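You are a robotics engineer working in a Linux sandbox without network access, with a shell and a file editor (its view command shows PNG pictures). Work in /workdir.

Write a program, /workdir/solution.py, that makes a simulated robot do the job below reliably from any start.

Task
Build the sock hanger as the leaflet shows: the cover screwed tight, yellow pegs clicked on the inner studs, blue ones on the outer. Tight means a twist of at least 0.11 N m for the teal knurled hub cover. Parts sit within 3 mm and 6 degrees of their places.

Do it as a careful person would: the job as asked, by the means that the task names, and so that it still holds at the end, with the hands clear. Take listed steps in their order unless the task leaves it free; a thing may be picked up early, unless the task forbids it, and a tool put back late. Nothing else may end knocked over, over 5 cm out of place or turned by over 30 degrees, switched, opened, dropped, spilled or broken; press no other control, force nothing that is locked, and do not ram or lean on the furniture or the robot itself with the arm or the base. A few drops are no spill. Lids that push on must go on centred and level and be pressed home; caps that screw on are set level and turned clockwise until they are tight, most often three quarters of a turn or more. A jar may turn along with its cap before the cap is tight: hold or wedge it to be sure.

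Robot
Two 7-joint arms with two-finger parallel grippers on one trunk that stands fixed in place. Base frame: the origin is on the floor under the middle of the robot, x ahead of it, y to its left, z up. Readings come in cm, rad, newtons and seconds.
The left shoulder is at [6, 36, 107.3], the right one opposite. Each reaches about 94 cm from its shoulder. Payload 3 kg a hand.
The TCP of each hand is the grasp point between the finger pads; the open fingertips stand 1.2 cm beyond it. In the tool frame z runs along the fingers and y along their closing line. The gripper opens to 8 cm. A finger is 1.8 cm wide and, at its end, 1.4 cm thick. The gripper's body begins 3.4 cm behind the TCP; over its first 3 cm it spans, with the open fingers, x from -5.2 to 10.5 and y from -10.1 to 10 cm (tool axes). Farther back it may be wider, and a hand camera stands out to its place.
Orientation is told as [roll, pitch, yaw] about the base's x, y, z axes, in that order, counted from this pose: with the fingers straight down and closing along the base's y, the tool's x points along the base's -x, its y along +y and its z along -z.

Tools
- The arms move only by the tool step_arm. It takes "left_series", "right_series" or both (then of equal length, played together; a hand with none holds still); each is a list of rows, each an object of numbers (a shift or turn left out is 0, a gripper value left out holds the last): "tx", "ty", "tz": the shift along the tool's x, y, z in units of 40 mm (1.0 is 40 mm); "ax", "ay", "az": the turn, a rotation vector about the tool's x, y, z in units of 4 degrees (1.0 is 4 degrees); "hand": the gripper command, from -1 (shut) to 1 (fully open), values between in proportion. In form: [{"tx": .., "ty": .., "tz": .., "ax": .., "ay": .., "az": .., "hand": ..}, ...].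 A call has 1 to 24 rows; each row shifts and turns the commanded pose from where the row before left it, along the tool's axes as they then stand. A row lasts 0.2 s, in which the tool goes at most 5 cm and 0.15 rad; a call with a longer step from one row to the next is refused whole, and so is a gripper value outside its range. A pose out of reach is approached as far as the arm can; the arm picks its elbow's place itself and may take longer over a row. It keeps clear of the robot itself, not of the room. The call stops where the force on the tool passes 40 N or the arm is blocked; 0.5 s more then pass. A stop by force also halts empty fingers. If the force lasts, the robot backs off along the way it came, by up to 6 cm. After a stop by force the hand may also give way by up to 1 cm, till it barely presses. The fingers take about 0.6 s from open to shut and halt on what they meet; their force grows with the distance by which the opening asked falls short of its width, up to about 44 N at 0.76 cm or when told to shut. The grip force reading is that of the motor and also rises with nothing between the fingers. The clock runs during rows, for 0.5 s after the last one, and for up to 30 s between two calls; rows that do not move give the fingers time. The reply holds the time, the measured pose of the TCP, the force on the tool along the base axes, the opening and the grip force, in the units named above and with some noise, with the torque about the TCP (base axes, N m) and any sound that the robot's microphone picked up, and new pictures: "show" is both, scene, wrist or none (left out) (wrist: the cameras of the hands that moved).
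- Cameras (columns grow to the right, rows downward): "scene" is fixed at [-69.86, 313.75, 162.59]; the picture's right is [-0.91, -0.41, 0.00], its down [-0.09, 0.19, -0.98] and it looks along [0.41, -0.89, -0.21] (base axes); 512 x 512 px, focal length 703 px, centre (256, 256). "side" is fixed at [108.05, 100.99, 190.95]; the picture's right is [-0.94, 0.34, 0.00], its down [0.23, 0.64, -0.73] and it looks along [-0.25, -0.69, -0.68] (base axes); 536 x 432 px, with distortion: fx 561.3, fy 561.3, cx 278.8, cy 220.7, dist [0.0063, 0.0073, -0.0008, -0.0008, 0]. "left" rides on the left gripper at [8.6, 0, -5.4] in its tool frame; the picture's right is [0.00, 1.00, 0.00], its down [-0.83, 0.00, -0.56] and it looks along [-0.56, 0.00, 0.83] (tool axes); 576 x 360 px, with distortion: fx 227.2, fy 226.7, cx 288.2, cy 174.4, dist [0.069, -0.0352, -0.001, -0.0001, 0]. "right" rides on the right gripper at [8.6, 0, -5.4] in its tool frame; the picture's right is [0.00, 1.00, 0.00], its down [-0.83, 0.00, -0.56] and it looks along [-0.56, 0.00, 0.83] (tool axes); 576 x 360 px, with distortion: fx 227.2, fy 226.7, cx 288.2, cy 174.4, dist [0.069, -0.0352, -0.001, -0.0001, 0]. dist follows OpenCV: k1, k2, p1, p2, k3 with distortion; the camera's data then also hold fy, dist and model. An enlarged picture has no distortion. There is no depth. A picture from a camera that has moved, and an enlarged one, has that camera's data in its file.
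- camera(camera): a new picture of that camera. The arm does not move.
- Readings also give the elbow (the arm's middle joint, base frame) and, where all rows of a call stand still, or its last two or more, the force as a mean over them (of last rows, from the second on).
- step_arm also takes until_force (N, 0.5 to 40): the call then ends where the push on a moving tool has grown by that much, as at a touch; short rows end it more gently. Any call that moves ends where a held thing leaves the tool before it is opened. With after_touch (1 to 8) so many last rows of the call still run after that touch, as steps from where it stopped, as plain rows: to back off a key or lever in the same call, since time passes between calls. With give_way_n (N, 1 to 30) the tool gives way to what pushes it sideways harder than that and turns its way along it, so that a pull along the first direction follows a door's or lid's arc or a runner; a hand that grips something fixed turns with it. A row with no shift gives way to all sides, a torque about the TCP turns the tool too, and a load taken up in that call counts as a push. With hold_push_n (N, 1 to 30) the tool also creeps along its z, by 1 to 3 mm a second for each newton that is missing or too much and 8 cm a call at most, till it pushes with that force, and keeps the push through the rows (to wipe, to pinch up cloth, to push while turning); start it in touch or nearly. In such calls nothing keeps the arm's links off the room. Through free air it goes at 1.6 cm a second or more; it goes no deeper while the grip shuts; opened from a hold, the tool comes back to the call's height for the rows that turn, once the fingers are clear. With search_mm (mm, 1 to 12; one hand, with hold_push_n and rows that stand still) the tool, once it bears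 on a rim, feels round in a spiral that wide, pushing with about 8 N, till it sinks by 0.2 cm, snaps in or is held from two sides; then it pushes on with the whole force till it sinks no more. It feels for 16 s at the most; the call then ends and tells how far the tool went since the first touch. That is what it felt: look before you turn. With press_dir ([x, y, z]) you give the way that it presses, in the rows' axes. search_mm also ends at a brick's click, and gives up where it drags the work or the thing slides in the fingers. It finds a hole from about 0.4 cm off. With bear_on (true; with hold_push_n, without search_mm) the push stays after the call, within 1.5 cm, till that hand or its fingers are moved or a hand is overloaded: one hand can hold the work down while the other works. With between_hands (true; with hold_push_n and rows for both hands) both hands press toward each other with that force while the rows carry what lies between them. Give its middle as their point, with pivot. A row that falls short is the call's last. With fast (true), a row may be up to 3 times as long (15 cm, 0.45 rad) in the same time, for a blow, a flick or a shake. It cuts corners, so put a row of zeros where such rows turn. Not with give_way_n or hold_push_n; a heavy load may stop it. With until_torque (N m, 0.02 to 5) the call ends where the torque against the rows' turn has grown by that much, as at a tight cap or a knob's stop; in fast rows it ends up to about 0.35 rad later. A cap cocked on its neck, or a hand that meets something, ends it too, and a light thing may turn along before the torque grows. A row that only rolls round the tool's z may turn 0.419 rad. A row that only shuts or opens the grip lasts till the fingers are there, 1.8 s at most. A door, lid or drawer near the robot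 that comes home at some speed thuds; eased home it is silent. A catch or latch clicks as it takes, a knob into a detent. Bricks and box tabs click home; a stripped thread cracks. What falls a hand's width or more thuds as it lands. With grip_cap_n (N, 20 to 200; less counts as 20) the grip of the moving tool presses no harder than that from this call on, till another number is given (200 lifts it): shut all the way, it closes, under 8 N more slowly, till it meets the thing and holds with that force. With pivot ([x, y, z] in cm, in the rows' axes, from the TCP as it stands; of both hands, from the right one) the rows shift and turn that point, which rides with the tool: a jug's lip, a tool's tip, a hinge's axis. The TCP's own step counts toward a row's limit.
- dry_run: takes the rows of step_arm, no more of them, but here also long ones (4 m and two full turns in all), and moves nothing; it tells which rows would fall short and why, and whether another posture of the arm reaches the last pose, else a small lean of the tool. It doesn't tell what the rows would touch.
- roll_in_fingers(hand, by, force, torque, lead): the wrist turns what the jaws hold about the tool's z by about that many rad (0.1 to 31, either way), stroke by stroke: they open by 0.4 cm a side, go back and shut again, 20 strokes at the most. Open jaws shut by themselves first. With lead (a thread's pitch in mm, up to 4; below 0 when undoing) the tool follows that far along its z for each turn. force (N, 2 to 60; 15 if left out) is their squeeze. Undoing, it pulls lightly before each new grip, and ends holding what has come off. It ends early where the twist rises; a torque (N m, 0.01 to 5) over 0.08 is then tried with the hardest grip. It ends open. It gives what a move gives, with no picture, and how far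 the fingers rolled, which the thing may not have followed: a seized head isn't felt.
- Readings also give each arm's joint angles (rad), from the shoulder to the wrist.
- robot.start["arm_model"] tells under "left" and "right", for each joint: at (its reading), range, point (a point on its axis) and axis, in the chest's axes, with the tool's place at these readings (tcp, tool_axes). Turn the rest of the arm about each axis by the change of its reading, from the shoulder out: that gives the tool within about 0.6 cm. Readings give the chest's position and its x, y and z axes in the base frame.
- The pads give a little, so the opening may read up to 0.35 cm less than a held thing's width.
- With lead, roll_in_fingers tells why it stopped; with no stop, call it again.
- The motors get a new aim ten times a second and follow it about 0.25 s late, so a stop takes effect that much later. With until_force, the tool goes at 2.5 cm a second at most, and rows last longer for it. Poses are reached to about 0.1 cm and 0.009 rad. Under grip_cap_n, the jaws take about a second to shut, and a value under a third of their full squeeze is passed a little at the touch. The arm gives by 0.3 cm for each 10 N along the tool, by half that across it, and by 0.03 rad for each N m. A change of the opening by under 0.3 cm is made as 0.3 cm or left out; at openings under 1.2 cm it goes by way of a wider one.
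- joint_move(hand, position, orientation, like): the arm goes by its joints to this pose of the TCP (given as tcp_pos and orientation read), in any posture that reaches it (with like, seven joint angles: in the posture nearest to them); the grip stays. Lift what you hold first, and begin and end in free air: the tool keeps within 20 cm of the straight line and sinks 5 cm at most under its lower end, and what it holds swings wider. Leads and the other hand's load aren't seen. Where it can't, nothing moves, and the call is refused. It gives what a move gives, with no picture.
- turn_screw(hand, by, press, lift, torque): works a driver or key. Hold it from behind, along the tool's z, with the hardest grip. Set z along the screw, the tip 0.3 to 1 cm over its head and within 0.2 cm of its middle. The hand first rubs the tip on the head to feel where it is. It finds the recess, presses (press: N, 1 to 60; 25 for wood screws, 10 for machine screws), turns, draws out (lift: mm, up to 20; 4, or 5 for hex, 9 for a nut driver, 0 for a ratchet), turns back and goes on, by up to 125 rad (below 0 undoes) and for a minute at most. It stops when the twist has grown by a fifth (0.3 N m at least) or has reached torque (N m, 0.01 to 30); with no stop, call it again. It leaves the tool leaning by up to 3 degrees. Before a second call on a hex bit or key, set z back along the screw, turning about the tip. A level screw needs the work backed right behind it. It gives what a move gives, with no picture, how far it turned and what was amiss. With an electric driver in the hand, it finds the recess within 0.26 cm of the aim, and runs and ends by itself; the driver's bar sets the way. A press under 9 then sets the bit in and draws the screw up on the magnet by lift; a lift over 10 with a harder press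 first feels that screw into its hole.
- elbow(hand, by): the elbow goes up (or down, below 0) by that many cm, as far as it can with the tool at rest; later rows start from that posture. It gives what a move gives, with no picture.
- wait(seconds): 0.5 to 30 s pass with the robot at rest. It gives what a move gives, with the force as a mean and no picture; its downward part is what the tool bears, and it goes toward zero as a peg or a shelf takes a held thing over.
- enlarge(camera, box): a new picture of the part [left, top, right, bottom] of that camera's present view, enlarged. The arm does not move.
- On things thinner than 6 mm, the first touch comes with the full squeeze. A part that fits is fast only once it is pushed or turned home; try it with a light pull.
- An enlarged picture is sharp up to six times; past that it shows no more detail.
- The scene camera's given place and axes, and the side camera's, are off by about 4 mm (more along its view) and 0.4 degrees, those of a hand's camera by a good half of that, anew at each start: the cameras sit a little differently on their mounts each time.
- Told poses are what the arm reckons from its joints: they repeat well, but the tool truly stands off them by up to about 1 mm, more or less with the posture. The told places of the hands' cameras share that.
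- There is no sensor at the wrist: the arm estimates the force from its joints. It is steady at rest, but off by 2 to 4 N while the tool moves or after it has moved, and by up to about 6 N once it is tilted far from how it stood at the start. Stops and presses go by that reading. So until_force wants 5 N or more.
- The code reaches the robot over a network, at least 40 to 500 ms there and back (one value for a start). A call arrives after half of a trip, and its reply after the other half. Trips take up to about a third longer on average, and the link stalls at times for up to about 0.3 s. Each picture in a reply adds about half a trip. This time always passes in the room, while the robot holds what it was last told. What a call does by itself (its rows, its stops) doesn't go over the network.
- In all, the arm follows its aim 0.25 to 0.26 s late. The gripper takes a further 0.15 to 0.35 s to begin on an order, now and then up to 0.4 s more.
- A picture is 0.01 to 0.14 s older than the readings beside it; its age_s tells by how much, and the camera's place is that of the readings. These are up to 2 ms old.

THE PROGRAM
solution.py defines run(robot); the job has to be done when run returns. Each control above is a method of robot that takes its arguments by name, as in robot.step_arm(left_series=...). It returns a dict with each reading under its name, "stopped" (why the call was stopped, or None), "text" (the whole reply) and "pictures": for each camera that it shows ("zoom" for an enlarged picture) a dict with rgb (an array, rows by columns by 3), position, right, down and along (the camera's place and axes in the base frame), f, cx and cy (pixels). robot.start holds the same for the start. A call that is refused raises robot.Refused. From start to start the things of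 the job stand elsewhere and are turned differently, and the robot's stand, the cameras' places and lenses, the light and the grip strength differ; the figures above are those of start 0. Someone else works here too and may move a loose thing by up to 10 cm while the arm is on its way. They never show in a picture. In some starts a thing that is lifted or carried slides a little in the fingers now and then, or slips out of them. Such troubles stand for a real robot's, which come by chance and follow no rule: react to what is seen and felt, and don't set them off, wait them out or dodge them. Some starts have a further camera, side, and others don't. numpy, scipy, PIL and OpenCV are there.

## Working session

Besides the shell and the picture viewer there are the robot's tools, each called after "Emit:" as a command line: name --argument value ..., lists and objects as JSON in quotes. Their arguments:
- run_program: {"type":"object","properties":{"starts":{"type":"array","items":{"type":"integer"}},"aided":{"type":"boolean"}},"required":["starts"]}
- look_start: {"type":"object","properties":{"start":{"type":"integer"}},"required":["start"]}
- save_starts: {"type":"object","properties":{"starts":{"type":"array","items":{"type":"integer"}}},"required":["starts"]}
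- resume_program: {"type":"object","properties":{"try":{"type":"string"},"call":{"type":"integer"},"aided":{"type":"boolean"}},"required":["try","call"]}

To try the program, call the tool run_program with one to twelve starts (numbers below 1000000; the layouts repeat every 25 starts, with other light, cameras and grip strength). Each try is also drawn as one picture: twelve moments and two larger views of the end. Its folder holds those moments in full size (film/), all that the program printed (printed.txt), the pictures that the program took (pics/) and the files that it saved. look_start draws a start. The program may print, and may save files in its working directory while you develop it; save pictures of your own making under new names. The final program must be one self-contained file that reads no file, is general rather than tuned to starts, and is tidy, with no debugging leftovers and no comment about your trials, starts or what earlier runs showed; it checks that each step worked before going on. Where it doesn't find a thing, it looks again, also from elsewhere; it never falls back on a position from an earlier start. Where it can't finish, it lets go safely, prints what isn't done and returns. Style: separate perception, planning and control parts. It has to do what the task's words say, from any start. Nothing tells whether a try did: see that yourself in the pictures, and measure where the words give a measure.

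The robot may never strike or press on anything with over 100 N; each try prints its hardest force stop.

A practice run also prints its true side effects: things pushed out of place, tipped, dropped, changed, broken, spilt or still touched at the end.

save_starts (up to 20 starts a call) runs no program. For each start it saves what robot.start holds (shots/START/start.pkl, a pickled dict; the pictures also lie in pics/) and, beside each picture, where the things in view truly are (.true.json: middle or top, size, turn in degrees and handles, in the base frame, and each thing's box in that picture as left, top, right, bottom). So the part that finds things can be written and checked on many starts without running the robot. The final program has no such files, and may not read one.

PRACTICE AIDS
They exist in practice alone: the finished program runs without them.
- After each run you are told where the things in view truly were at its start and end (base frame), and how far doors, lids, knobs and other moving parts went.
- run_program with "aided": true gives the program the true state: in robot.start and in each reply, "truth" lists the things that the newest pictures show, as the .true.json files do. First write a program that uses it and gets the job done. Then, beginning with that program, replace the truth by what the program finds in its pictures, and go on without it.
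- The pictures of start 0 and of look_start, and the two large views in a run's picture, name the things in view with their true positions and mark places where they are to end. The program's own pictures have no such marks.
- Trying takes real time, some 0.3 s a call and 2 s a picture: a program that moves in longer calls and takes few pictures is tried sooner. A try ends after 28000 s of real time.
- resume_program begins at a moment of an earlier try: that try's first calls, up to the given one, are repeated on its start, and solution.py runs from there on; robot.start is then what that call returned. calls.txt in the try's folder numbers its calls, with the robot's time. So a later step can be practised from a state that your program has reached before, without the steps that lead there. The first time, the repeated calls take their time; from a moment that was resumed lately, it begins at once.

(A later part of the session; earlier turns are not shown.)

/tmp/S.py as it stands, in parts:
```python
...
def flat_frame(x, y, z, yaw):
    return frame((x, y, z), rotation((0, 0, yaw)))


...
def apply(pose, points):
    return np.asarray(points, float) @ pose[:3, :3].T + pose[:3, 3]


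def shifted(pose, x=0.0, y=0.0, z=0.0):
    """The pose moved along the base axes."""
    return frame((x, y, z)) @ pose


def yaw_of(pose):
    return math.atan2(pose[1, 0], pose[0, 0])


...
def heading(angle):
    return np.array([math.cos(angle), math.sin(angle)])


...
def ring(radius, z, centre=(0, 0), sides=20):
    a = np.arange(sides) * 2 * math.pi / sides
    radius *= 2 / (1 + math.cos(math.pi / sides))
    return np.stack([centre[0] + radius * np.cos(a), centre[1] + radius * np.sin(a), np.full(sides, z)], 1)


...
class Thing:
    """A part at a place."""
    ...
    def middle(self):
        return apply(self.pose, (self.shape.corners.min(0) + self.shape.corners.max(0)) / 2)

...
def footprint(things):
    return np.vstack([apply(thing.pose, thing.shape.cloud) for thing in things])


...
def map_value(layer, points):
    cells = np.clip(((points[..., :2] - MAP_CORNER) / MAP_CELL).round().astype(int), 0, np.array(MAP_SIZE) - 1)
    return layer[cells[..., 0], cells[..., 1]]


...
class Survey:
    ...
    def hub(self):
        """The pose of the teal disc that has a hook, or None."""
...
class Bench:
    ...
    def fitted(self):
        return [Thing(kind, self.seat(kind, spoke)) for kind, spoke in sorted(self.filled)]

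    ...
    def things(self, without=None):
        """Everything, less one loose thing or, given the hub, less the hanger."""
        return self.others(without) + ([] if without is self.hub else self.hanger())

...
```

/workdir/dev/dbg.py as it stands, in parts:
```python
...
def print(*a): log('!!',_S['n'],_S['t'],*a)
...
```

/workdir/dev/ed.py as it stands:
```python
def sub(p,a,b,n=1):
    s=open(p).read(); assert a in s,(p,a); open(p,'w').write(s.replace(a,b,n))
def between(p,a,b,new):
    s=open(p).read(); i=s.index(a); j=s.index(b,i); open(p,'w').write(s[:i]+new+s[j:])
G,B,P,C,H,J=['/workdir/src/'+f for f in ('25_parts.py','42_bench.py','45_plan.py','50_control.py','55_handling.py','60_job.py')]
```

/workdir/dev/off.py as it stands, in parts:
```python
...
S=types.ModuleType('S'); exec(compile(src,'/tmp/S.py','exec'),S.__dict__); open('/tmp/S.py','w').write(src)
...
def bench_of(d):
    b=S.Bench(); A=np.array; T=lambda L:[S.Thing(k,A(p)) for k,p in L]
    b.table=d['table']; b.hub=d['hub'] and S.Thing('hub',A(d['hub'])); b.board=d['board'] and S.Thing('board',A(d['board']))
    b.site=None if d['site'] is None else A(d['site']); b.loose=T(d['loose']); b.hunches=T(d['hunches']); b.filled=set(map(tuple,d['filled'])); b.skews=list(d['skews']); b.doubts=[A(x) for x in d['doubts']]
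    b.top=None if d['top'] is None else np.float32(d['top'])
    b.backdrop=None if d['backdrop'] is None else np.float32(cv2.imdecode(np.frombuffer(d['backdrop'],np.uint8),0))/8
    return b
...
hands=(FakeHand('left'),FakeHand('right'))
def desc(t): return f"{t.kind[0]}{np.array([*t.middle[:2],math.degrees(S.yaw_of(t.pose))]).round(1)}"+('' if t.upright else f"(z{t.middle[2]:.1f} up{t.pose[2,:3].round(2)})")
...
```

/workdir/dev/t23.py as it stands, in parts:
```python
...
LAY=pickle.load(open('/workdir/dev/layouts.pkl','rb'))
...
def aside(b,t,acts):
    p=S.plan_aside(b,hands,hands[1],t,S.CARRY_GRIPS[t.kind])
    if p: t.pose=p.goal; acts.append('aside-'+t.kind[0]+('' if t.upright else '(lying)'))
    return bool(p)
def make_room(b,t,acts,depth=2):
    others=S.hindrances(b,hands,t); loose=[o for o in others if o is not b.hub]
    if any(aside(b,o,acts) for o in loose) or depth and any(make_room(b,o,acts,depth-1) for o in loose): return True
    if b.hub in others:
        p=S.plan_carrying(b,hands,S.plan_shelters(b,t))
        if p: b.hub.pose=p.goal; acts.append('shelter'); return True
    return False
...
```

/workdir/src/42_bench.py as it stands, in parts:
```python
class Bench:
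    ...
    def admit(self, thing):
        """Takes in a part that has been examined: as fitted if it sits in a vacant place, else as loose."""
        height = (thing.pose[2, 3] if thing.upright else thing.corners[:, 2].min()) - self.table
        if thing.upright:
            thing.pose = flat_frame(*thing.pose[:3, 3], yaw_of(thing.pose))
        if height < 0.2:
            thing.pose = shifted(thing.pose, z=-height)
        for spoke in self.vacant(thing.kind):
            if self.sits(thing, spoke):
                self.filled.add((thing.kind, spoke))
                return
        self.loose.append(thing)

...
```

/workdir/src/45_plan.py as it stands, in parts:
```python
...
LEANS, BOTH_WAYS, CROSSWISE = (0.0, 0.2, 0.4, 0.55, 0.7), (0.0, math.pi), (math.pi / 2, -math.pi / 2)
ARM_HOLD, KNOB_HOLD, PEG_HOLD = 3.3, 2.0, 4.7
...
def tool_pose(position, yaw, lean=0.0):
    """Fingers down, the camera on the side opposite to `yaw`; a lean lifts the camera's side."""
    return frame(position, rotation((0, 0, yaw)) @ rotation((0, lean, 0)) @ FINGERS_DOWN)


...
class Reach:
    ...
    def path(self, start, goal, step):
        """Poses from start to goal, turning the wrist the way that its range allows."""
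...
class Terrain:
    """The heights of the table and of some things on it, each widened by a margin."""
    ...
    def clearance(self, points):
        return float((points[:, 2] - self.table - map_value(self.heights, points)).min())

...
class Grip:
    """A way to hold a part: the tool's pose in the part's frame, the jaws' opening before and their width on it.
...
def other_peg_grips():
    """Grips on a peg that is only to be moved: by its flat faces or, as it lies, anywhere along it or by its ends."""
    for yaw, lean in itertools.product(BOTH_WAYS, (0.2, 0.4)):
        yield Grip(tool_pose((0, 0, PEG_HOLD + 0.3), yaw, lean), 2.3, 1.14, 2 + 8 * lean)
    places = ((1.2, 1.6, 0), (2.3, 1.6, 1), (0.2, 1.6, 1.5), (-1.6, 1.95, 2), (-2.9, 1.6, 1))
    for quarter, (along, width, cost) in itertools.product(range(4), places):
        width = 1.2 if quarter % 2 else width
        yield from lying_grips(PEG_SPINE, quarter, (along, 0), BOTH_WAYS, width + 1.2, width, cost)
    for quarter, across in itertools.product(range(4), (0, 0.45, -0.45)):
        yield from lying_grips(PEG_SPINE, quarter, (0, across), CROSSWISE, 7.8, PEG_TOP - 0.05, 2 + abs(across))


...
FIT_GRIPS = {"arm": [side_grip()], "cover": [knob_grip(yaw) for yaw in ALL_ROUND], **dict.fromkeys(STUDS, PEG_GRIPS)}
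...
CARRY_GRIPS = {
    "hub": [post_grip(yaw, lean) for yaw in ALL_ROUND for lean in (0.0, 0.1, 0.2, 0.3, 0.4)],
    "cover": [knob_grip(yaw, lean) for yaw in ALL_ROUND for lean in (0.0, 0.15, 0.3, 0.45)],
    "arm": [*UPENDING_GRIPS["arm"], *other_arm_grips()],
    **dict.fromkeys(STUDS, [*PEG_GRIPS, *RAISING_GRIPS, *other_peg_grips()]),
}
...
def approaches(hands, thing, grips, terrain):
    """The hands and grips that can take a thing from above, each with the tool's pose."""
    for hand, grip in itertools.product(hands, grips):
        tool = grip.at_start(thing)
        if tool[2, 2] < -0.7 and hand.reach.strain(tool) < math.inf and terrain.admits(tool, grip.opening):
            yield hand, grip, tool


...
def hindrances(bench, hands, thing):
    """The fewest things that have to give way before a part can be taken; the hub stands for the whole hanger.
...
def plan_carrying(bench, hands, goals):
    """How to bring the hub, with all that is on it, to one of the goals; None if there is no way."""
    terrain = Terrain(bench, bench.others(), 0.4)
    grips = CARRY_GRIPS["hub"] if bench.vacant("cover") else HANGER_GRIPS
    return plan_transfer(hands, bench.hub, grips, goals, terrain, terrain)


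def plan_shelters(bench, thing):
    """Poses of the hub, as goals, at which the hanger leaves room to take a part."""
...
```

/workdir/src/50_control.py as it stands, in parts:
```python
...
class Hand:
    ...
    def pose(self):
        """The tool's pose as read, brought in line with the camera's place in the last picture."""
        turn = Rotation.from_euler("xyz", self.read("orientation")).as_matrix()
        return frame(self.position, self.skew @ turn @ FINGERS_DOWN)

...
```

```bash
cd /workdir && sed -n 585,760p runs/030_start706/log.txt | grep -vE "TRUTH" | cut -c1-200 | head -130
```

```text
    377 t=767.8 r14 p=[ 66.31 -14.53  88.2 ] a=[1.29 0.15] F=[-1.3  0.8 -0.4] Mz=0.13 w=8.0 j=[ 0.2  0.6  0.2  1.8 -0.3  0.9 -0.7] 
    379 t=772.9 r14 p=[ 67.09 -13.66  88.19] a=[-3.1   0.15] F=[-0.2 -0.3  0. ] Mz=0.15 w=8.0 j=[-0.2  0.6  0.5  1.9 -0.6  0.6 -2.5] 
  SCAN 380 s=0.91 n=531 y[ 66.4 -13.8   0. ] -> y[ 66.6 -13.9 -29.4] low 0.01
> examine 380 t=None yellow
> fit_peg 380 t=None yellow
> take 380 t=None 
    381 t=785.0 r16 p=[ 66.63 -13.92  84.13] a=[1.06 0.  ] F=[-0.4 -0.8 -0.1] Mz=0.22 w=2.73 j=[ 0.2  0.6  0.2  1.8 -0.2  0.7 -0.6] 
  FIT 382 rest peg s=0.93 n=508 at=[ 66.58 -13.93  73.97 -30.4 ] d=[ 0.01  0.    0.01 -0.06  0.02 -1.03]
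    383 t=789.2 r6 p=[ 66.61 -13.91  78.66] a=[ 1.04 -0.  ] F=[-0.6  0.   0. ] Mz=0.11 w=2.73 j=[ 0.2  0.7  0.2  1.8 -0.2  0.6 -0.6] 
    384 t=790.7 r1 p=[ 66.6  -13.89  78.65] a=[ 1.04 -0.  ] F=[-0.6  0.   0. ] Mz=0.11 w=1.68 j=[ 0.2  0.7  0.2  1.8 -0.2  0.6 -0.6] 
  TOOK yellow right spoke 4 grip [0.   0.   4.7  1.57 0.   1.65] tool [ 1.04 -0.  ] goal [58.6   1.93 75.36  0.5 ] up 1.0 cost 0.25
    385 t=793.7 r10 p=[58.51  1.98 87.18] a=[1.58 0.  ] F=[-0.4 -0.1 -1.6] Mz=0.09 w=2.9 j=[ 0.3  0.6  0.3  1.8 -0.3  0.8 -0.8] 
  DROP 385 yellow row 7 [58.51  1.98 87.18]
    386 t=795.3 r1 p=[58.53  1.97 87.2 ] a=[ 1.58 -0.  ] F=[-0.3  0.1 -1.2] Mz=0.04 w=0.0 j=[ 0.3  0.6  0.3  1.8 -0.3  0.8 -0.8] heard: thud, thud
!! 386 795.3 Looking the table over again: the yellow part is not in the jaws.
> recover 386 t=795.3
> unload 386 t=795.3 right
> set_down 386 t=795.3 right
    387 t=796.8 r1 p=[58.53  1.97 87.2 ] a=[ 1.58 -0.  ] F=[-0.2  0.1 -1.3] Mz=0.05 w=2.7 j=[ 0.3  0.6  0.3  1.8 -0.3  0.8 -0.8] 
    388 t=798.1 r2 p=[58.49  1.96 90.71] a=[ 1.58 -0.  ] F=[ 0.1 -0.5 -1.5] Mz=0.0 w=2.7 j=[ 0.3  0.5  0.4  1.8 -0.2  0.8 -0.8] 
> take_stock 388 t=798.1
    389 t=799.4 r2 p=[58.52  1.99 93.96] a=[ 1.58 -0.  ] F=[ 0.  -0.1 -0.9] Mz=0.15 w=2.7 j=[ 0.3  0.5  0.4  1.8 -0.2  0.9 -0.8] 
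    390 t=802.7 r12 p=[ 77.92 -20.93  98.88] a=[-3.13  0.6 ] F=[-1.6  1.2 -1.6] Mz=0.07 w=8.0 j=[-0.1  0.5  0.3  1.8 -0.8  0.3 -2.3] 
    392 t=805.2 r4 p=[ 61.02 -21.    98.69] a=[3.13 0.6 ] F=[-0.9  0.7 -0.6] Mz=0.22 w=8.0 j=[-0.1  0.1  0.3  2.4 -1.   0.1 -2. ] 
    394 t=810.1 r17 p=[ 57.92 -64.01 102.14] a=[0.89 0.  ] F=[-0.4  1.5 -0.2] Mz=0.06 w=8.0 j=[-0.4  0.2 -0.1  2.   0.   1.  -1.4] 
    395 t=814.5 l17 p=[77.88 20.96 98.8 ] a=[3.14 0.6 ] F=[1.4 0.2 0.6] Mz=-0.09 w=7.95 j=[ 0.1  0.5  0.1  1.8 -0.6  0.3 -2.5] 
    397 t=816.9 l4 p=[60.96 21.05 98.65] a=[-3.14  0.61] F=[ 3.2 -0.8  0.9] Mz=-0.14 w=7.95 j=[ 0.2  0.1 -0.   2.4 -0.9  0.1 -2.1] 
    399 t=819.7 l6 p=[76.02 42.06 98.64] a=[3.14 0.59] F=[ 2.1 -1.   0.4] Mz=-0.08 w=7.95 j=[-0.4  0.4  0.3  2.  -0.2  0.2 -3.1] 
    401 t=822.0 l3 p=[65.88 41.92 98.68] a=[-3.14  0.6 ] F=[ 1.6 -0.9 -0.8] Mz=-0.11 w=7.95 j=[-0.7  0.2  0.6  2.4 -0.1  0.  -3.2] 
    403 t=825.4 l9 p=[66.06  4.02 98.74] a=[-3.14  0.6 ] F=[ 2.   0.4 -0.2] Mz=0.03 w=7.95 j=[ 0.3  0.3  0.1  2.  -0.9  0.4 -1.9] 
    405 t=830.3 l17 p=[ 57.86  63.98 101.9 ] a=[-0.89 -0.  ] F=[ 1.6  0.5 -0.1] Mz=0.0 w=7.95 j=[-0.2  0.2 -0.3  2.   0.1  1.  -1.4] 
    406 t=834.6 r17 p=[ 75.95 -41.95  98.71] a=[-3.14  0.6 ] F=[-0.7  0.5 -0.8] Mz=0.04 w=8.0 j=[-0.5  0.4  0.4  2.  -0.4  0.2 -2.9] 
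    408 t=836.8 r3 p=[ 65.96 -42.13  98.73] a=[3.13 0.6 ] F=[-0.1  1.6 -0.1] Mz=-0.13 w=8.0 j=[-0.8  0.2  0.7  2.4 -0.3  0.  -3.1] 
    410 t=840.1 r9 p=[66.04 -3.93 98.69] a=[-3.14  0.6 ] F=[-1.   1.2 -0.6] Mz=0.15 w=8.0 j=[ 0.2  0.3  0.3  2.  -1.   0.4 -1.9] 
  READ 10 False
    412 t=845.4 r3 p=[ 75.89 -10.02  98.74] a=[-3.14  0.6 ] F=[-0.7  1.8  0.6] Mz=-0.07 w=8.0 j=[ 0.1  0.5  0.3  1.7 -0.8  0.4 -2.1] 
    414 t=847.9 r5 p=[ 70.06 -29.96  98.68] a=[-3.14  0.6 ] F=[-0.6  1.4 -0.6] Mz=0.1 w=8.0 j=[-0.3  0.3  0.4  2.2 -0.7  0.1 -2.5] 
    416 t=850.7 r6 p=[57.91 -8.09 98.67] a=[3.13 0.6 ] F=[-0.1  1.3 -1.4] Mz=-0.11 w=8.0 j=[ 0.1  0.1  0.4  2.3 -1.   0.3 -1.7] 
    418 t=855.6 r17 p=[ 58.09 -63.97 102.01] a=[ 0.89 -0.  ] F=[ 0.1  0.4 -0.4] Mz=-0.07 w=8.0 j=[-0.4  0.2 -0.1  2.   0.   1.  -1.4] 
    419 t=860.1 l17 p=[76.16 10.02 98.72] a=[-3.14  0.6 ] F=[ 2.  -0.6  0.2] Mz=-0.08 w=7.95 j=[ 0.2  0.5  0.1  1.8 -0.7  0.4 -2.2] 
    421 t=863.0 l5 p=[69.94 30.06 98.76] a=[-3.14  0.6 ] F=[2.5 0.3 1.1] Mz=-0.18 w=7.95 j=[-0.2  0.2  0.2  2.2 -0.6  0.1 -2.6] 
    423 t=865.8 l6 p=[57.94  8.02 98.74] a=[-3.14  0.6 ] F=[ 2.5 -0.2  0. ] Mz=-0.05 w=7.95 j=[ 0.3  0.1  0.2  2.3 -1.   0.3 -1.8] 
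  READ 16 True
  STOCK table 73.96 hub [ 67.45   1.81  73.96 -61.81] board [ 78.21 -32.99  73.96  98.07] edge 52.0 backdrop 89.80000000000001 filled 10
    loose b[ 84.7 -39.6  98.1] b[ 73.8 -41.2  98.1] y[ 84.  -34.7  98.1] b[ 78.6 -35.5  98.1] y[ 73.1 -36.2  98.1] b[ 72.4 -31.3  98.1] b[ 82.6 -24.8  98.1] b[ 77.2 -25.6  98.1]
    hunches y[61.2 -9.8  0. ]
> examine 424 t=None yellow
    425 t=875.8 l17 p=[ 58.    64.01 101.99] a=[-0.89  0.  ] F=[ 0.8 -0.6  0.4] Mz=0.0 w=7.95 j=[-0.2  0.2 -0.3  2.   0.1  1.  -1.4] 
    426 t=879.5 r14 p=[60.77 -9.23 87.94] a=[-0.97  0.14] F=[-0.7 -0.4  1. ] Mz=0.07 w=8.0 j=[0.3 0.5 0.1 2.  0.1 0.8 1.3] 
    428 t=884.0 r14 p=[ 60.66 -10.51  88.17] a=[0.94 0.14] F=[ 0.1  0.3 -0.6] Mz=-0.07 w=8.0 j=[ 0.2  0.5  0.3  1.9 -0.3  0.9 -0.3] 
    430 t=888.4 r14 p=[ 61.95 -10.04  88.17] a=[2.83 0.15] F=[-0.7  0.2  0.1] Mz=0.08 w=8.0 j=[-0.1  0.5  0.6  2.  -0.6  0.7 -1.9] 
  SCAN 431 s=0.90 n=166 y[61.2 -9.8  0. ] -> y[  62.8   -5.7 -122.6] low 1.4
> set_aside 431 t=None yellow
> take 431 t=None 
    432 t=906.4 r3 p=[62.79 -5.61 85.63] a=[ 2.57 -0.06] F=[-0.4  0.8  0.1] Mz=-0.05 w=2.67 j=[-0.1  0.7  0.6  1.8 -0.5  0.8 -1.8] 
  FIT 433 rest peg s=0.90 n=517 at=[  62.86   -5.69   75.38 -121.6 ] d=[ 0.07 -0.05  0.    0.22  0.06  0.99]
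    434 t=910.6 r6 p=[62.88 -5.72 80.  ] a=[ 2.6  -0.05] F=[ 0.5  0.1 -0.6] Mz=0.11 w=2.67 j=[-0.   0.8  0.6  1.8 -0.5  0.7 -1.8] 
    435 t=912.1 r1 p=[62.89 -5.74 80.03] a=[ 2.59 -0.05] F=[ 0.5  0.1 -0.4] Mz=0.1 w=1.68 j=[-0.   0.8  0.6  1.8 -0.5  0.7 -1.8] 
  TOOK yellow right spoke None grip [ 0.    0.    4.7  -1.57 -0.05  1.65] tool [ 2.59 -0.05] goal [  62.    -18.     73.96 -135.  ] up 1.0 cost 1.67
> put_down 435 t=912.1 right 
    436 t=915.4 r12 p=[ 62.11 -17.98  80.06] a=[ 2.36 -0.04] F=[-3.4 -1.5 14.6] Mz=0.03 w=1.68 j=[-0.2  0.6  0.5  2.  -0.5  0.6 -1.8] 
    437 t=916.9 r4 p=[ 62.17 -17.95  80.11] a=[ 2.36 -0.05] F=[-1.4 -0.3  3.7] Mz=-0.08 w=1.68 j=[-0.2  0.6  0.5  2.  -0.5  0.6 -1.8] stopped in row 3 (right hand): the force on the tool changed by as
    438 t=918.2 r2 p=[ 62.01 -18.03  80.17] a=[ 2.36 -0.05] F=[-0.3  0.6  2.2] Mz=-0.06 w=1.68 j=[-0.2  0.6  0.5  2.  -0.5  0.6 -1.8] 
    439 t=919.7 r1 p=[ 61.98 -18.01  80.07] a=[ 2.36 -0.05] F=[ 0.4 -0.2  0.3] Mz=0.05 w=2.7 j=[-0.2  0.6  0.5  2.  -0.5  0.6 -1.8] 
    440 t=921.2 r3 p=[ 61.97 -18.01  85.56] a=[ 2.36 -0.05] F=[-0.1 -0.9  0.2] Mz=0.11 w=2.7 j=[-0.3  0.5  0.6  2.  -0.4  0.7 -1.8] 
  FIT 441 rest peg s=0.44 n=438 at=[  61.26  -17.21   73.96 -149.54] d=[ -0.74   0.79   0.    -0.04  -0.04 -14.54]
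!! 441 None Looking the table over again: the yellow part is not where it was.
> recover 441 t=None
> take_stock 441 t=None
    442 t=923.7 r3 p=[ 62.11 -18.03  93.99] a=[ 2.36 -0.05] F=[-0.3  0.1 -0.1] Mz=0.1 w=2.7 j=[-0.4  0.4  0.7  2.  -0.3  0.9 -1.9] 
    443 t=926.2 r8 p=[ 77.89 -20.98  98.65] a=[3.14 0.59] F=[-0.8  1.2  0.1] Mz=-0.01 w=8.0 j=[-0.3  0.5  0.5  1.8 -0.9  0.4 -2.3] 
    445 t=928.5 r4 p=[ 61.01 -21.03  98.74] a=[3.14 0.61] F=[ 0.   1.1 -0.9] Mz=0.04 w=8.0 j=[-0.3  0.1  0.5  2.4 -1.   0.2 -2. ] 
    447 t=933.5 r17 p=[ 58.14 -63.98 101.89] a=[ 0.89 -0.  ] F=[-0.8  0.9  0.4] Mz=0.19 w=8.0 j=[-0.6  0.2  0.1  2.  -0.   1.  -1.4] 
    448 t=938.5 l17 p=[78.04 21.26 98.61] a=[-3.14  0.6 ] F=[ 3.4 -0.2  0.4] Mz=-0.16 w=7.95 j=[ 0.   0.5  0.2  1.8 -0.6  0.3 -2.4] 
    450 t=941.0 l4 p=[60.93 21.03 98.74] a=[3.14 0.61] F=[ 2.   0.1 -0.2] Mz=-0.23 w=7.95 j=[ 0.1  0.1  0.   2.4 -0.9  0.1 -2.1] 
    452 t=943.8 l6 p=[75.96 41.98 98.62] a=[3.14 0.59] F=[1.3 0.4 0. ] Mz=-0.19 w=7.95 j=[-0.4  0.4  0.3  2.  -0.2  0.2 -3.1] 
    454 t=946.8 l3 p=[66.   41.99 98.68] a=[-3.14  0.6 ] F=[3.  0.6 1.1] Mz=0.07 w=7.95 j=[-0.7  0.2  0.5  2.4 -0.1  0.  -3.2] 
    456 t=950.9 l9 p=[65.94  4.11 98.64] a=[-3.14  0.6 ] F=[ 2.2 -0.3 -0.9] Mz=-0.27 w=7.95 j=[ 0.3  0.3  0.1  2.  -0.9  0.4 -1.9] 
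    458 t=956.7 l17 p=[ 58.07  63.91 102.1 ] a=[-0.89  0.  ] F=[ 1.8 -0.9  0.7] Mz=0.02 w=7.95 j=[-0.2  0.2 -0.3  2.   0.1  1.  -1.4] 
    459 t=961.0 r17 p=[ 76.03 -42.11  98.74] a=[-3.14  0.6 ] F=[-1.   2.  -0.8] Mz=-0.14 w=8.0 j=[-0.7  0.5  0.6  2.  -0.6  0.2 -2.8] 
    461 t=963.3 r3 p=[ 66.02 -41.95  98.67] a=[3.14 0.6 ] F=[-0.3  1.3 -1. ] Mz=-0.02 w=8.0 j=[-0.9  0.2  0.8  2.4 -0.5  0.  -2.9] 
    463 t=966.7 r9 p=[65.95 -3.95 98.7 ] a=[3.14 0.6 ] F=[ 0.3 -0.4 -1.1] Mz=0.07 w=8.0 j=[ 0.   0.4  0.5  2.  -1.1  0.5 -1.8] 
    465 t=968.8 r3 p=[76.02 -9.97 98.62] a=[-3.14  0.6 ] F=[-0.9  2.1  0. ] Mz=-0.02 w=8.0 j=[-0.1  0.6  0.5  1.7 -1.   0.5 -2.1] 
    467 t=971.4 r5 p=[ 69.89 -29.99  98.72] a=[-3.14  0.61] F=[ 0.4  1.7 -1.4] Mz=0.16 w=8.0 j=[-0.5  0.3  0.5  2.2 -0.9  0.2 -2.4] 
    469 t=974.1 r6 p=[58.05 -8.03 98.74] a=[3.14 0.6 ] F=[-0.5  0.3 -1.1] Mz=0.08 w=8.0 j=[-0.1  0.1  0.6  2.3 -1.1  0.4 -1.7] 
    471 t=979.0 r17 p=[ 57.84 -64.06 101.82] a=[ 0.89 -0.  ] F=[0.4 0.1 0.2] Mz=0.07 w=8.0 j=[-0.6  0.2  0.2  2.  -0.   1.  -1.4] 
    472 t=983.4 l17 p=[75.98  9.99 98.57] a=[-3.14  0.6 ] F=[ 1.7 -0.1 -0.6] Mz=-0.08 w=7.95 j=[ 0.2  0.5  0.1  1.8 -0.7  0.4 -2.2] 
    474 t=986.6 l5 p=[69.98 29.85 98.8 ] a=[-3.14  0.6 ] F=[2.1 0.  0.3] Mz=-0.23 w=7.95 j=[-0.2  0.2  0.2  2.2 -0.6  0.1 -2.6] 
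    476 t=989.4 l6 p=[57.94  8.08 98.75] a=[-3.14  0.6 ] F=[2.4 0.9 1.6] Mz=-0.21 w=7.95 j=[ 0.3  0.1  0.2  2.3 -1.   0.3 -1.8] 
  READ 16 True
  STOCK table 73.96 hub [ 67.75 -11.33  73.96 -68.25] board [ 78.22 -32.98  73.96  98.07] edge 52.0 backdrop 89.80000000000001 filled 10
    loose b[ 84.7 -39.6  98.1] b[ 73.8 -41.2  98.1] y[ 84.  -34.7  98.1] b[ 78.6 -35.5  98.1] y[ 73.1 -36.2  98.1] b[ 72.4 -31.3  98.1] b[ 82.6 -24.8  98.1] b[ 77.2 -25.6  98.1]
    hunches y[ 69.9 -13.5   0. ] y[ 60.4 -20.5   0. ]
> examine 477 t=None yellow
    478 t=998.5 l17 p=[ 57.99  63.94 101.98] a=[-0.89  0.  ] F=[ 1.7 -0.7  0. ] Mz=-0.13 w=7.95 j=[-0.2  0.2 -0.3  2.   0.1  1.  -1.4] 
    479 t=1001.8 r12 p=[ 69.48 -13.27  88.2 ] a=[-0.49  0.15] F=[-0.6 -1.3 -0.1] Mz=0.01 w=8.0 j=[ 0.1  0.7  0.3  1.6 -0.1  1.   0.8] 
    481 t=1006.2 r14 p=[ 69.73 -14.33  88.17] a=[1.43 0.15] F=[ 0.3 -0.1 -0.7] Mz=-0.14 w=8.0 j=[-0.   0.7  0.5  1.6 -0.5  1.  -0.8] 
    483 t=1010.5 r14 p=[ 70.71 -13.48  88.17] a=[-2.96  0.15] F=[ 0.2 -0.1  0.3] Mz=0.09 w=8.0 j=[-0.4  0.8  0.8  1.8 -0.8  0.8 -2.5] 
  SCAN 484 s=0.41 n=129 y[ 69.9 -13.5   0. ] -> y[ 66.9 -15.4  37.9](z74.5 up[-0.99  0.1   0.07]) low -0.69
> examine 484 t=None yellow
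    485 t=1043.5 r24 p=[ 61.28 -19.06  88.17] a=[0.01 0.15] F=[-0.5  0.  -0.6] Mz=0.04 w=8.0 j=[-0.1  0.4  0.4  2.  -0.2  0.9  0.4] 
    486 t=1045.3 r4 p=[ 59.68 -20.01  88.2 ] a=[-0.54  0.14] F=[-0.6  0.7 -0.8] Mz=0.08 w=8.0 j=[-0.   0.4  0.3  2.1 -0.   0.8  0.8] 
    488 t=1049.6 r14 p=[ 60.29 -21.29  88.16] a=[1.37 0.15] F=[-0.5  0.9 -1. ] Mz=0.18 w=8.0 j=[-0.2  0.4  0.5  2.1 -0.5  0.8 -0.8] 
    490 t=1054.0 r14 p=[ 61.2  -20.33  88.15] a=[-3.02  0.15] F=[-0.5 -0.1 -1. ] Mz=-0.07 w=8.0 j=[-0.6  0.5  0.8  2.2 -0.7  0.5 -2.5] 
  SCAN 491 s=0.91 n=321 y[ 60.4 -20.5   0. ] -> y[  62.   -17.9 -134.3] low 1.77
> set_aside 491 t=None yellow
> take 491 t=None 
    492 t=1065.0 r7 p=[ 61.89 -18.    85.92] a=[2.36 0.04] F=[-0.4  0.5 -0.9] Mz=0.41 w=2.67 j=[-0.3  0.5  0.6  2.1 -0.6  0.7 -1.7] 
  FIT 493 rest peg s=0.81 n=206 at=[  62.04  -17.82   75.74 -134.68] d=[ 0.1   0.15  0.   -0.01  0.02 -0.43]
    494 t=1069.1 r5 p=[ 62.07 -17.82  80.43] a=[2.37 0.05] F=[-0.9  0.6  0. ] Mz=0.12 w=2.67 j=[-0.2  0.6  0.6  2.  -0.7  0.6 -1.6] 
    495 t=1070.6 r1 p=[ 62.06 -17.82  80.45] a=[2.37 0.05] F=[-1.   0.4  0.1] Mz=0.12 w=1.68 j=[-0.2  0.6  0.6  2.  -0.7  0.6 -1.6] 
  TOOK yellow right spoke None grip [ 0.    0.    4.7  -1.57  0.05  1.65] tool [2.37 0.05] goal [  62.    -30.     73.96 -135.  ] up 1.0 cost 1.73
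> put_down 495 t=1070.6 right 
    496 t=1073.1 r8 p=[ 61.94 -30.05  87.41] a=[2.36 0.05] F=[-0.6 -1.1 -1. ] Mz=0.11 w=2.87 j=[-0.5  0.4  0.6  2.2 -0.5  0.6 -1.9] 
  DROP 496 yellow row 5 [ 61.94 -30.05  87.41]
    497 t=1074.8 r1 p=[ 61.94 -30.    87.4 ] a=[2.36 0.05] F=[-0.8 -1.  -1. ] Mz=0.12 w=0.0 j=[-0.5  0.4  0.6  2.2 -0.5  0.6 -1.9] 
!! 497 1074.8 Looking the table over again: the yellow part is not in the jaws.
> recover 497 t=1074.8
> unload 497 t=1074.8 right
> set_down 497 t=1074.8 right
    498 t=1076.3 r1 p=[ 61.94 -30.    87.4 ] a=[2.36 0.05] F=[-0.7 -1.  -1. ] Mz=0.12 w=2.7 j=[-0.5  0.4  0.6  2.2 -0.5  0.6 -1.9] 
    499 t=1077.7 r2 p=[ 62.06 -30.07  90.89] a=[2.36 0.05] F=[ 0.1  0.3 -1.6] Mz=0.17 w=2.7 j=[-0.6  0.3  0.7  2.2 -0.4  0.7 -2. ] 
> take_stock 499 t=1077.7
    500 t=1079.0 r2 p=[ 62.02 -29.95  94.03] a=[2.36 0.05] F=[-0.2  0.8 -0.3] Mz=0.07 w=2.7 j=[-0.6  0.3  0.7  2.2 -0.3  0.8 -2. ] 
    501 t=1081.4 r7 p=[ 78.   -21.04  98.56] a=[-3.14  0.6 ] F=[-0.9  1.1 -1.3] Mz=0.14 w=8.0 j=[-0.4  0.6  0.6  1.8 -1.   0.4 -2.2] 
    503 t=1083.9 r4 p=[ 60.98 -21.06  98.75] a=[3.14 0.6 ] F=[-0.4  1.1 -1.9] Mz=0.09 w=8.0 j=[-0.5  0.1  0.6  2.4 -1.   0.2 -2. ] 
    505 t=1088.8 r17 p=[ 58.08 -64.05 101.85] a=[ 0.89 -0.  ] F=[-0.9  0.3 -0.1] Mz=0.1 w=8.0 j=[-0.8  0.2  0.3  2.  -0.1  1.  -1.3] 
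```

```bash
cd /workdir && cat dev/t23.py; grep -n "MAP_CELL\b" src/*.py | head -3; grep -n "def map_disc" -A4 src/*.py; sed -n '/^class Scan/,$p' src/40_survey.py
```

```text
"""offline coverage: random stray pegs near the board; does the chain of remedies get them upright?"""
from off import *
LAY=pickle.load(open('/workdir/dev/layouts.pkl','rb'))
PTS=S.apply(S.inverse(S.PEG_SPINE),np.vstack([S.cloud([p],0.3) for p in S.PEG.pieces]))
def settle(b,kind,xy,yaw,quarter,without=None):
    T=S.Terrain(b,b.things(without),0.0); best=None
    for pitch in np.arange(-0.5,0.51,0.03):
        for roll in (0,-0.15,0.15,-0.3,0.3):
            sp=S.frame((*xy,b.table),S.rotation((0,0,yaw))@S.rotation((0,pitch,0))@S.rotation((roll+quarter*math.pi/2,0,0)))
            h=-T.clearance(S.apply(sp,PTS))
            if best is None or h<best[0]-0.01 or (h<best[0]+0.01 and abs(pitch)+abs(roll)<best[2]): best=(h,sp,abs(pitch)+abs(roll))
    if best[0]>2.6: return None
    return S.Thing(kind,S.shifted(best[1],z=best[0])@S.inverse(S.PEG_SPINE))
def scene(seed):
    rng=np.random.default_rng(seed)
    while True:
        k=int(rng.integers(25)); b=bench_of(LAY[k]); b.hub.pose=b.site
        b.filled={('arm',i) for i in range(6)}|{('cover',0)}
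        pegs=sorted([t for t in b.loose if t.kind in S.STUDS],key=lambda t:(t.kind=='blue',t.middle[0]+rng.normal()))
        n=int(rng.choice([0,1,2,3,4,4,5,5,6,7,8,9,10,10,11,11]))
        for i,t in enumerate(pegs[:n]): b.filled.add((t.kind,i%6))
        b.loose=pegs[n+1:]; p=pegs[n]
        a=rng.uniform(0,2*math.pi); xy=p.middle[:2]+rng.uniform(2,6.5)*S.heading(a)
        t=settle(b,p.kind,xy,a+rng.normal()*0.7+math.pi*(rng.random()<0.25),int(rng.choice([0,2,0,2,0,2,1,3])))
        if t: b.loose.append(t); return k,b,t
def aside(b,t,acts):
    p=S.plan_aside(b,hands,hands[1],t,S.CARRY_GRIPS[t.kind])
    if p: t.pose=p.goal; acts.append('aside-'+t.kind[0]+('' if t.upright else '(lying)'))
    return bool(p)
def make_room(b,t,acts,depth=2):
    others=S.hindrances(b,hands,t); loose=[o for o in others if o is not b.hub]
    if any(aside(b,o,acts) for o in loose) or depth and any(make_room(b,o,acts,depth-1) for o in loose): return True
    if b.hub in others:
        p=S.plan_carrying(b,hands,S.plan_shelters(b,t))
        if p: b.hub.pose=p.goal; acts.append('shelter'); return True
    return False
def shove(b,t,acts):
    p=S.plan_shove(b,hands,t)
    if not p: return False
    way=(p[2]-p[1])[:2,3]; way*=(np.linalg.norm(way)-1.2)/np.linalg.norm(way); sp=t.pose@S.PEG_SPINE
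    u=settle(b,t.kind,sp[:2,3]+way,S.yaw_of(sp),round(math.atan2(sp[2,1],sp[2,2])/(math.pi/2)),t)
    if u: t.pose=u.pose
    acts.append('shove%.1f'%np.linalg.norm(way)); return True
def trial(seed):
    k,b,t=scene(seed); d0=desc(t); acts=[]; rem=[shove,make_room]; t0=time.time(); n=len(b.loose)-1
    while len(acts)<14 and b.astray(t):
        if aside(b,t,acts): continue
        rem.reverse()
        if not any(r(b,t,acts) for r in rem): break
    return seed,not b.astray(t),k,n,d0,acts,desc(t) if b.astray(t) else '',round(time.time()-t0,1)
if __name__=='__main__':
    import multiprocessing as mp
    seeds=range(int(sys.argv[1]),int(sys.argv[2])) if len(sys.argv)==3 else map(int,sys.argv[2:])
    cv2.setNumThreads(1); R=[]
    with mp.Pool(2) as pool:
        for r in pool.imap(trial,seeds):
            R.append(r)
            if not r[1] or len(r[5])>4 or len(sys.argv)!=3: print(*r,flush=True)
    print('ok',sum(r[1] for r in R),'of',len(R),'acts',np.mean([len(r[5]) for r in R]).round(2),'shoved',sum(any('shove' in a for a in r[5]) for r in R),'max time',max(r[-1] for r in R))
src/40_survey.py:4:MAP_CORNER, MAP_CELL, MAP_SIZE = np.array([42.0, -62.0]), 0.2, (320, 620)
src/40_survey.py:5:MAP_POINTS = MAP_CORNER + MAP_CELL * np.indices(MAP_SIZE).transpose(1, 2, 0)
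src/40_survey.py:9:    cells = np.clip(((points[..., :2] - MAP_CORNER) / MAP_CELL).round().astype(int), 0, np.array(MAP_SIZE) - 1)
src/40_survey.py:26:def map_disc(diameter):
src/40_survey.py-27-    return cv2.getStructuringElement(cv2.MORPH_ELLIPSE, (int(diameter / MAP_CELL) | 1,) * 2)
src/40_survey.py-28-
src/40_survey.py-29-
src/40_survey.py-30-def map_blobs(mask):
class Scan:
    """Close pictures from several sides of a part that may lie anyhow."""

    def __init__(self, views, hunch, known, table):
        self.views, self.hunch, self.known, self.table = views, hunch, known, table
        self.blockers = placed(thing for thing in known if thing.kind != "board"
                               and np.linalg.norm(thing.middle - hunch.middle) < 18)

    def spines(self):
        """The lines of the part's length that account for most of its colour, as frames: lying, and steeper."""
        spot = np.append(self.hunch.middle[:2], self.table)
        layers = [colour_layers(view) for view in self.views]
        for view, layer in zip(self.views, layers):
            layer["pale"] = pale_layer(layer, view.scale(spot))
        evidence = Evidence(self.views, layers, self.hunch.kind, self.known, spot)
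        line = np.linspace(-1, 1, 11)[:, None] * (SPINES[self.hunch.kind][1] - 0.3, 0, 0)
        pitches = np.arange(0, 0.35, 0.1) if self.hunch.kind == "arm" else np.linspace(0, math.pi / 2, 11)
        centres = spot + grid(np.arange(-3.6, 3.7, 0.3), np.arange(-3.6, 3.7, 0.3), np.arange(0.6, 5.8, 0.3))
        centres = centres[np.argsort(-evidence.at(centres[:, None] + line[3:8] * 0.2).mean((0, 2)))[:300]]
        rays = np.array([(spot - view.position) / math.dist(spot, view.position) for view in self.views])
        bands = collections.defaultdict(list)
        for yaw, pitch in itertools.product(np.radians(np.arange(0, 360, 5)), pitches):
            axes = rotation((0, 0, yaw)) @ rotation((0, pitch, 0))
            points = centres[:, None] + line @ axes.T
            lengths = np.linalg.norm(np.cross(rays, axes[:, 0]), axis=1) + 0.2
            score = lengths @ evidence.at(points).mean(2) - np.maximum(self.table + 0.45 - points[:, -1, 2], 0)
            bands[int(pitch / 0.6)].append((score.max(), frame(centres[score.argmax()], axes)))
        best = [max(band, key=lambda item: item[0]) for band in bands.values()]
        return [spine for _, spine in sorted(best, key=lambda item: -item[0])]

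    def refine(self, pose):
        """Searches and fits a long part near a pose."""
        shape, own = self.hunch.shape, SPINES[self.hunch.kind][0]
        lever = SPINES[self.hunch.kind][1]
        sigma = (0.6, 0.4, 0.4, 0.3, 0.1, 0.1)
        for spans in ((1.0, 0.4, 0.4, 0, 0, 0), (0, 0.2, 0.4, 0, 0.6 / lever, 0.4 / lever)):
            pose = search_pose(shape, pose, self.views, spans, 0.2, self.blockers, own, lever)
        pose = fit_pose(shape, pose, self.views, sigma, (0.35, 0.25, 0.15), self.blockers, own).pose
        pose = search_pose(shape, pose, self.views, (1.5, 0.15, 0.15, 0.15, 0, 0), 0.15, self.blockers, own, lever=1)
        return fit_pose(shape, pose, self.views, sigma, STAGES[1:], self.blockers, own)

    def fit_long_part(self):
        """Tries both ways round and every roll about a spine, and goes on from the best fits."""
        own = SPINES[self.hunch.kind][0]
        rolls = np.radians(np.arange(-90, 91 if self.hunch.kind == "arm" else 90, 30))
        for spine in self.spines():
            fits = [self.refine(spine @ flat_frame(0, 0, 0, turn) @ roll_frame(roll) @ inverse(own))
                    for turn, roll in itertools.product((0, math.pi), rolls)]
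            for _ in range(2):
                fits += [self.refine(fit.pose) for fit in sorted(fits, key=lambda fit: -fit.support)[:2]]
            yield from fits
            if max(fit.support for fit in fits) > 0.65:
                return

    def fit_cover(self):
        """Tries the heights at which it can lie."""
        for height in (0.0, 0.5, 1.0, 1.5, 2.0):
            pose = flat_frame(*self.hunch.pose[:2, 3], self.table + height, 0)
            pose = search_pose(COVER, pose, self.views, (2.4, 2.4, 0, 0, 0, 0), 0.3, self.blockers)
            yield fit_pose(COVER, pose, self.views, (1, 1, 1, 0.2, 0.2, 0), (0.6, 0.45) + STAGES, self.blockers)

    def fit(self):
        """The fit that the pictures confirm best."""
        fits = self.fit_cover() if self.hunch.kind == "cover" else self.fit_long_part()
        return max(fits, key=lambda fit: fit.support)
```

```bash
cd /workdir && cat dev/off.py | head -40; cat > dev/t28.py <<'EOF'
"""offline coverage: pegs that landed upright close to others"""
from t23 import *
def scene(seed):
    rng=np.random.default_rng(seed)
    while True:
        k=int(rng.integers(25)); b=bench_of(LAY[k]); b.hub.pose=b.site
        b.filled={('arm',i) for i in range(6)}|{('cover',0)}
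        pegs=sorted([t for t in b.loose if t.kind in S.STUDS],key=lambda t:(t.kind=='blue',t.middle[0]+rng.normal()))
        n=int(rng.choice([0,1,2,3,4,4,5,5,6,7,8,9,10]))
        for i,t in enumerate(pegs[:n]): b.filled.add((t.kind,i%6))
        b.loose=pegs[n+1:]; p=pegs[n]
        near=[t for t in b.things() if t.kind in S.STUDS]; o=near[rng.integers(len(near))]
        xy=o.middle[:2]+rng.uniform(1.2,3.2)*S.heading(rng.uniform(0,7))
        t=S.Thing(p.kind,S.flat_frame(*xy,b.table,rng.uniform(0,7) if rng.random()<0.5 else S.yaw_of(o.pose)+rng.normal()*0.1))
        T=S.Terrain(b,b.things(),-0.05); foot=S.map_value(T.heights,S.apply(t.pose,np.vstack([S.ring(0.5,0),np.zeros((1,3))])))
        if np.ptp(foot)>0.05 or foot[0]>1.5: continue
        t.pose=S.shifted(t.pose,z=float(foot[0]))
        if T.clearance(S.footprint([t]))<-0.05: continue
        b.loose.append(t); return k,b,t
def trial(seed):
    k,b,t=scene(seed); d0=desc(t); acts=[]; t0=time.time(); n=len(b.loose)-1; ok=False
    while len(acts)<8:
        p0=t.pose
        if any(S.approaches([hands[1]],t,S.FIT_GRIPS[t.kind],S.Terrain(b,b.things(t),0.2))) or aside(b,t,acts): ok=True; break
        if not make_room(b,t,acts): break
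    return seed,ok,k,n,d0,acts,round(time.time()-t0,1)
if __name__=='__main__':
    import multiprocessing as mp
    seeds=range(int(sys.argv[1]),int(sys.argv[2])) if len(sys.argv)==3 else map(int,sys.argv[2:])
    cv2.setNumThreads(1); R=[]
    with mp.Pool(2) as pool:
        for r in pool.imap(trial,seeds):
            R.append(r)
            if not r[1] or len(r[5])>2 or len(sys.argv)!=3: print(*r,flush=True)
    print('ok',sum(r[1] for r in R),'of',len(R),'acts',np.mean([len(r[5]) for r in R]).round(2),'max time',max(r[-1] for r in R))
EOF
cd dev && time python3 t28.py 0 200
```

```text
"""offline helpers for survey/bench pickles"""
import sys,glob,pickle,time,types
src=''.join(open(f).read() for f in sorted(glob.glob('/workdir/src/*.py')))
S=types.ModuleType('S'); exec(compile(src,'/tmp/S.py','exec'),S.__dict__); open('/tmp/S.py','w').write(src)
import numpy as np, cv2, math, collections
np.set_printoptions(precision=2,suppress=True,linewidth=200)
def unpack(v):
    p=np.array(v['pose']); rgb=cv2.imdecode(np.frombuffer(v['rgb'],np.uint8),1)
    d=dict(rgb=rgb,position=p[:3,3],right=p[:3,0],down=p[:3,1],along=p[:3,2],f=v['f'][0],fy=v['f'][1],cx=v['c'][0],cy=v['c'][1])
    if v['dist'] is not None: d['dist']=v['dist']
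    view=S.View(d); view.tool=np.array(v['tool']); view.blockers=[(S.Shape(screens=S.gripper_pieces(8.0)),view.tool)]; return view
def bench_of(d):
    b=S.Bench(); A=np.array; T=lambda L:[S.Thing(k,A(p)) for k,p in L]
    b.table=d['table']; b.hub=d['hub'] and S.Thing('hub',A(d['hub'])); b.board=d['board'] and S.Thing('board',A(d['board']))
    b.site=None if d['site'] is None else A(d['site']); b.loose=T(d['loose']); b.hunches=T(d['hunches']); b.filled=set(map(tuple,d['filled'])); b.skews=list(d['skews']); b.doubts=[A(x) for x in d['doubts']]
    b.top=None if d['top'] is None else np.float32(d['top'])
    b.backdrop=None if d['backdrop'] is None else np.float32(cv2.imdecode(np.frombuffer(d['backdrop'],np.uint8),0))/8
    return b
def survey_of(f):
    d=pickle.load(open(f,'rb')); b=bench_of(d['bench']); return S.Survey([unpack(v) for v in d['views']],b.table),b,d['untouched']
class FakeHand:
    def __init__(s,side):
        s.side=side; g=1 if side=='left' else -1; s.reach=S.Reach(np.array([6,36*g,107.3])); s.misgivings=collections.Counter()
        s.pose=S.tool_pose((58,64*g,102),s.reach.middle_yaw((58,64*g))-0.6*g)
hands=(FakeHand('left'),FakeHand('right'))
def desc(t): return f"{t.kind[0]}{np.array([*t.middle[:2],math.degrees(S.yaw_of(t.pose))]).round(1)}"+('' if t.upright else f"(z{t.middle[2]:.1f} up{t.pose[2,:3].round(2)})")
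def ortho(sv,h=0.0):
    for v,l in zip(sv.views,sv.layers):
        for k in range(3): l['rgb%d'%k]=np.float32(v.rgb[...,k])
    return np.dstack([sv.merged('rgb%d'%k,h) for k in (2,1,0)]).astype(np.uint8)
1 False 19 8 y[ 86.2 -37.4  93.6] ['aside-b'] 0.2
5 False 0 9 y[ 78.2 -32.8 115.9] [] 0.1
23 False 24 3 b[ 87.2 -26.4 103.2] [] 0.1
41 False 16 1 b[ 87.3 -26.1  72.6] [] 0.1
48 False 5 9 y[ 79.3 -24.1 127. ] [] 0.1
60 False 4 7 y[ 81.7 -22.4  85.5] [] 0.1
62 False 18 6 y[ 83.4 -12.2  72.9] [] 0.1
68 False 12 6 y[  69.3   18.8 -130.6] [] 0.0
72 False 23 3 b[ 77.6 -23.1  97.2] [] 0.1
81 False 19 5 b[ 72.2 -39.6  89.3] [] 0.2
86 False 11 7 y[ 82.3 -14.9 122.6] [] 0.1
89 False 21 6 y[ 87.4 -24.7  85.5] [] 0.1
94 False 1 8 y[ 83.8 -25.5  88.1] [] 0.1
115 False 3 10 y[ 84.8 -24.5  63. ] ['aside-y'] 0.2
127 False 18 7 y[ 84.  -16.2  11.8] [] 0.1
129 False 19 11 y[ 83.1 -35.2  85.7] [] 0.2
136 False 24 10 y[ 73.5 -26.4 109.4] [] 0.2
155 False 3 7 y[ 84.  -30.8  71.7] [] 0.1
161 False 24 6 y[ 76.3 -33.4 108.9] [] 0.2
162 False 24 10 y[ 88.3 -25.3 101.5] [] 0.2
181 False 18 7 y[ 83.1 -16.4  66.5] [] 0.2
184 False 9 11 y[ 76.3 -18.7 102.9] [] 0.2
186 False 2 2 b[  82.9    8.9 -148. ] ['shelter'] 0.2
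189 False 3 2 b[ 83.   -3.  -33.6] [] 0.0
194 False 23 2 b[ 85.2 -11.5 102.5] [] 0.1
195 False 6 11 y[ 81.4 -26.6 104.1] [] 0.2
ok 174 of 200 acts 0.4 max time 0.5
real	0m10.062s
user	0m19.104s
sys	0m0.261s
```

```bash
cd /workdir && cat > /tmp/p.py <<'EOF'
import sys
sys.path.insert(0,'/workdir/dev')
from ed import *
sub(P,'''    """Grips on a peg that is only to be moved: by its flat faces or, as it lies, anywhere along it or by its ends."""
    for yaw, lean in itertools.product(BOTH_WAYS, (0.2, 0.4)):
        yield Grip(tool_pose((0, 0, PEG_HOLD + 0.3), yaw, lean), 2.3, 1.14, 2 + 8 * lean)
''','''    """Grips on a peg that is only to be moved: by its head, also off centre, or, as it lies, anywhere along it."""
    for yaw, lean, aside in itertools.product(BOTH_WAYS + CROSSWISE, LEANS, (0.0, 0.5, -0.5, 0.9, -0.9)):
        width, place = 1.14 if yaw in BOTH_WAYS else 1.6, np.append(aside * heading(yaw), PEG_HOLD + 0.4)
        yield Grip(tool_pose(place, yaw, lean), width + 1.0, width, 2 + 8 * lean + 4 * abs(aside))
''')
sub(B,'''        """Takes in a part that has been examined: as fitted if it sits in a vacant place, else as loose."""
''','''        """Takes in an examined part unless it is known already: as fitted if it sits in a place, else as loose."""
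        if any(math.dist(thing.middle, other.middle) < 0.9 for other in self.fitted() + self.loose):
            return
''')
EOF
python3 /tmp/p.py && awk 'length>120' src/*.py; cd dev && time python3 t28.py 0 400
```

```text
23 False 24 3 b[ 87.2 -26.4 103.2] [] 0.1
127 False 18 7 y[ 84.  -16.2  11.8] ['aside-y'] 0.3
230 False 14 11 y[ 87.3 -28.7  77.8] [] 0.2
297 False 2 6 y[ 78.4   4.  -70.6] [] 0.2
394 False 10 7 y[79.5  8.5 20.6] [] 0.2
ok 395 of 400 acts 0.45 max time 0.7
real	0m22.863s
user	0m44.774s
sys	0m0.149s
```

```bash
cd /workdir/dev && cat > /tmp/q.py <<'EOF'
import sys; sys.path.insert(0,'/workdir/dev')
from t28 import *
for seed in (23,127,230,297,394):
    k,b,t=scene(seed)
    print(seed,desc(t),'z',t.pose[2,3]-b.table,'hub',b.hub.pose[:2,3],'near',[(desc(o),round(math.dist(o.middle[:2],t.middle[:2]),2)) for o in b.things(t) if o.kind in S.STUDS and math.dist(o.middle,t.middle)<7])
    T=S.Terrain(b,b.things(t),0.2); F=S.Terrain(b,[b.board],0.2)
    print('   appr',len(list(S.approaches(hands,t,S.CARRY_GRIPS[t.kind],T))),len(list(S.approaches(hands,t,S.CARRY_GRIPS[t.kind],F))),'hind',[desc(o) for o in S.hindrances(b,hands,t)],'shelters',len(S.plan_shelters(b,t)),'carry',S.plan_carrying(b,hands,S.plan_shelters(b,t)))
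EOF
python3 /tmp/q.py
```

```text
23 b[ 87.2 -26.4 103.2] z 0.7996627688407898 hub [69.  6.] near [('b[ 81.3 -26.8 111.5]', 5.97), ('b[ 88.2 -29.4 111.5]', 3.13)]
   appr 0 32 hind ['b[ 88.2 -29.4 111.5]'] shelters 119 carry <S.Transfer object at 0x7f0a5c513c50>
127 y[ 84.  -16.2  11.8] z 0.7991408109664917 hub [65.  9.] near [('y[ 83.6 -18.7  76.7]', 2.49), ('b[ 79.4 -12.6  76.7]', 5.87), ('b[ 84.8 -13.8  76.7]', 2.52)]
   appr 0 20 hind ['y[ 83.6 -18.7  76.7]', 'b[ 84.8 -13.8  76.7]'] shelters 98 carry <S.Transfer object at 0x7f0a5c508050>
230 y[ 87.3 -28.7  77.8] z 0.7996464371681213 hub [67.  2.] near [('y[ 82.5 -33.  108.8]', 6.43), ('y[ 86.1 -26.5 108.8]', 2.53), ('b[ 80.9 -28.3 108.8]', 6.43), ('b[ 87.8 -31.2 108.8]', 2.54)]
   appr 0 36 hind ['b[ 87.8 -31.2 108.8]'] shelters 123 carry <S.Transfer object at 0x7f0a5c51be50>
297 y[ 78.4   4.  -70.6] z 0.0 hub [67.  2.] near [('y[75.4  4.7 18. ]', 3.09)]
   appr 8 76 hind [] shelters 40 carry <S.Transfer object at 0x7f0a5c516850>
394 y[79.5  8.5 20.6] z 0.0 hub [69.  6.] near [('y[77.   9.6 24. ]', 2.69)]
   appr 7 57 hind [] shelters 29 carry <S.Transfer object at 0x7f0a5c5097d0>
```

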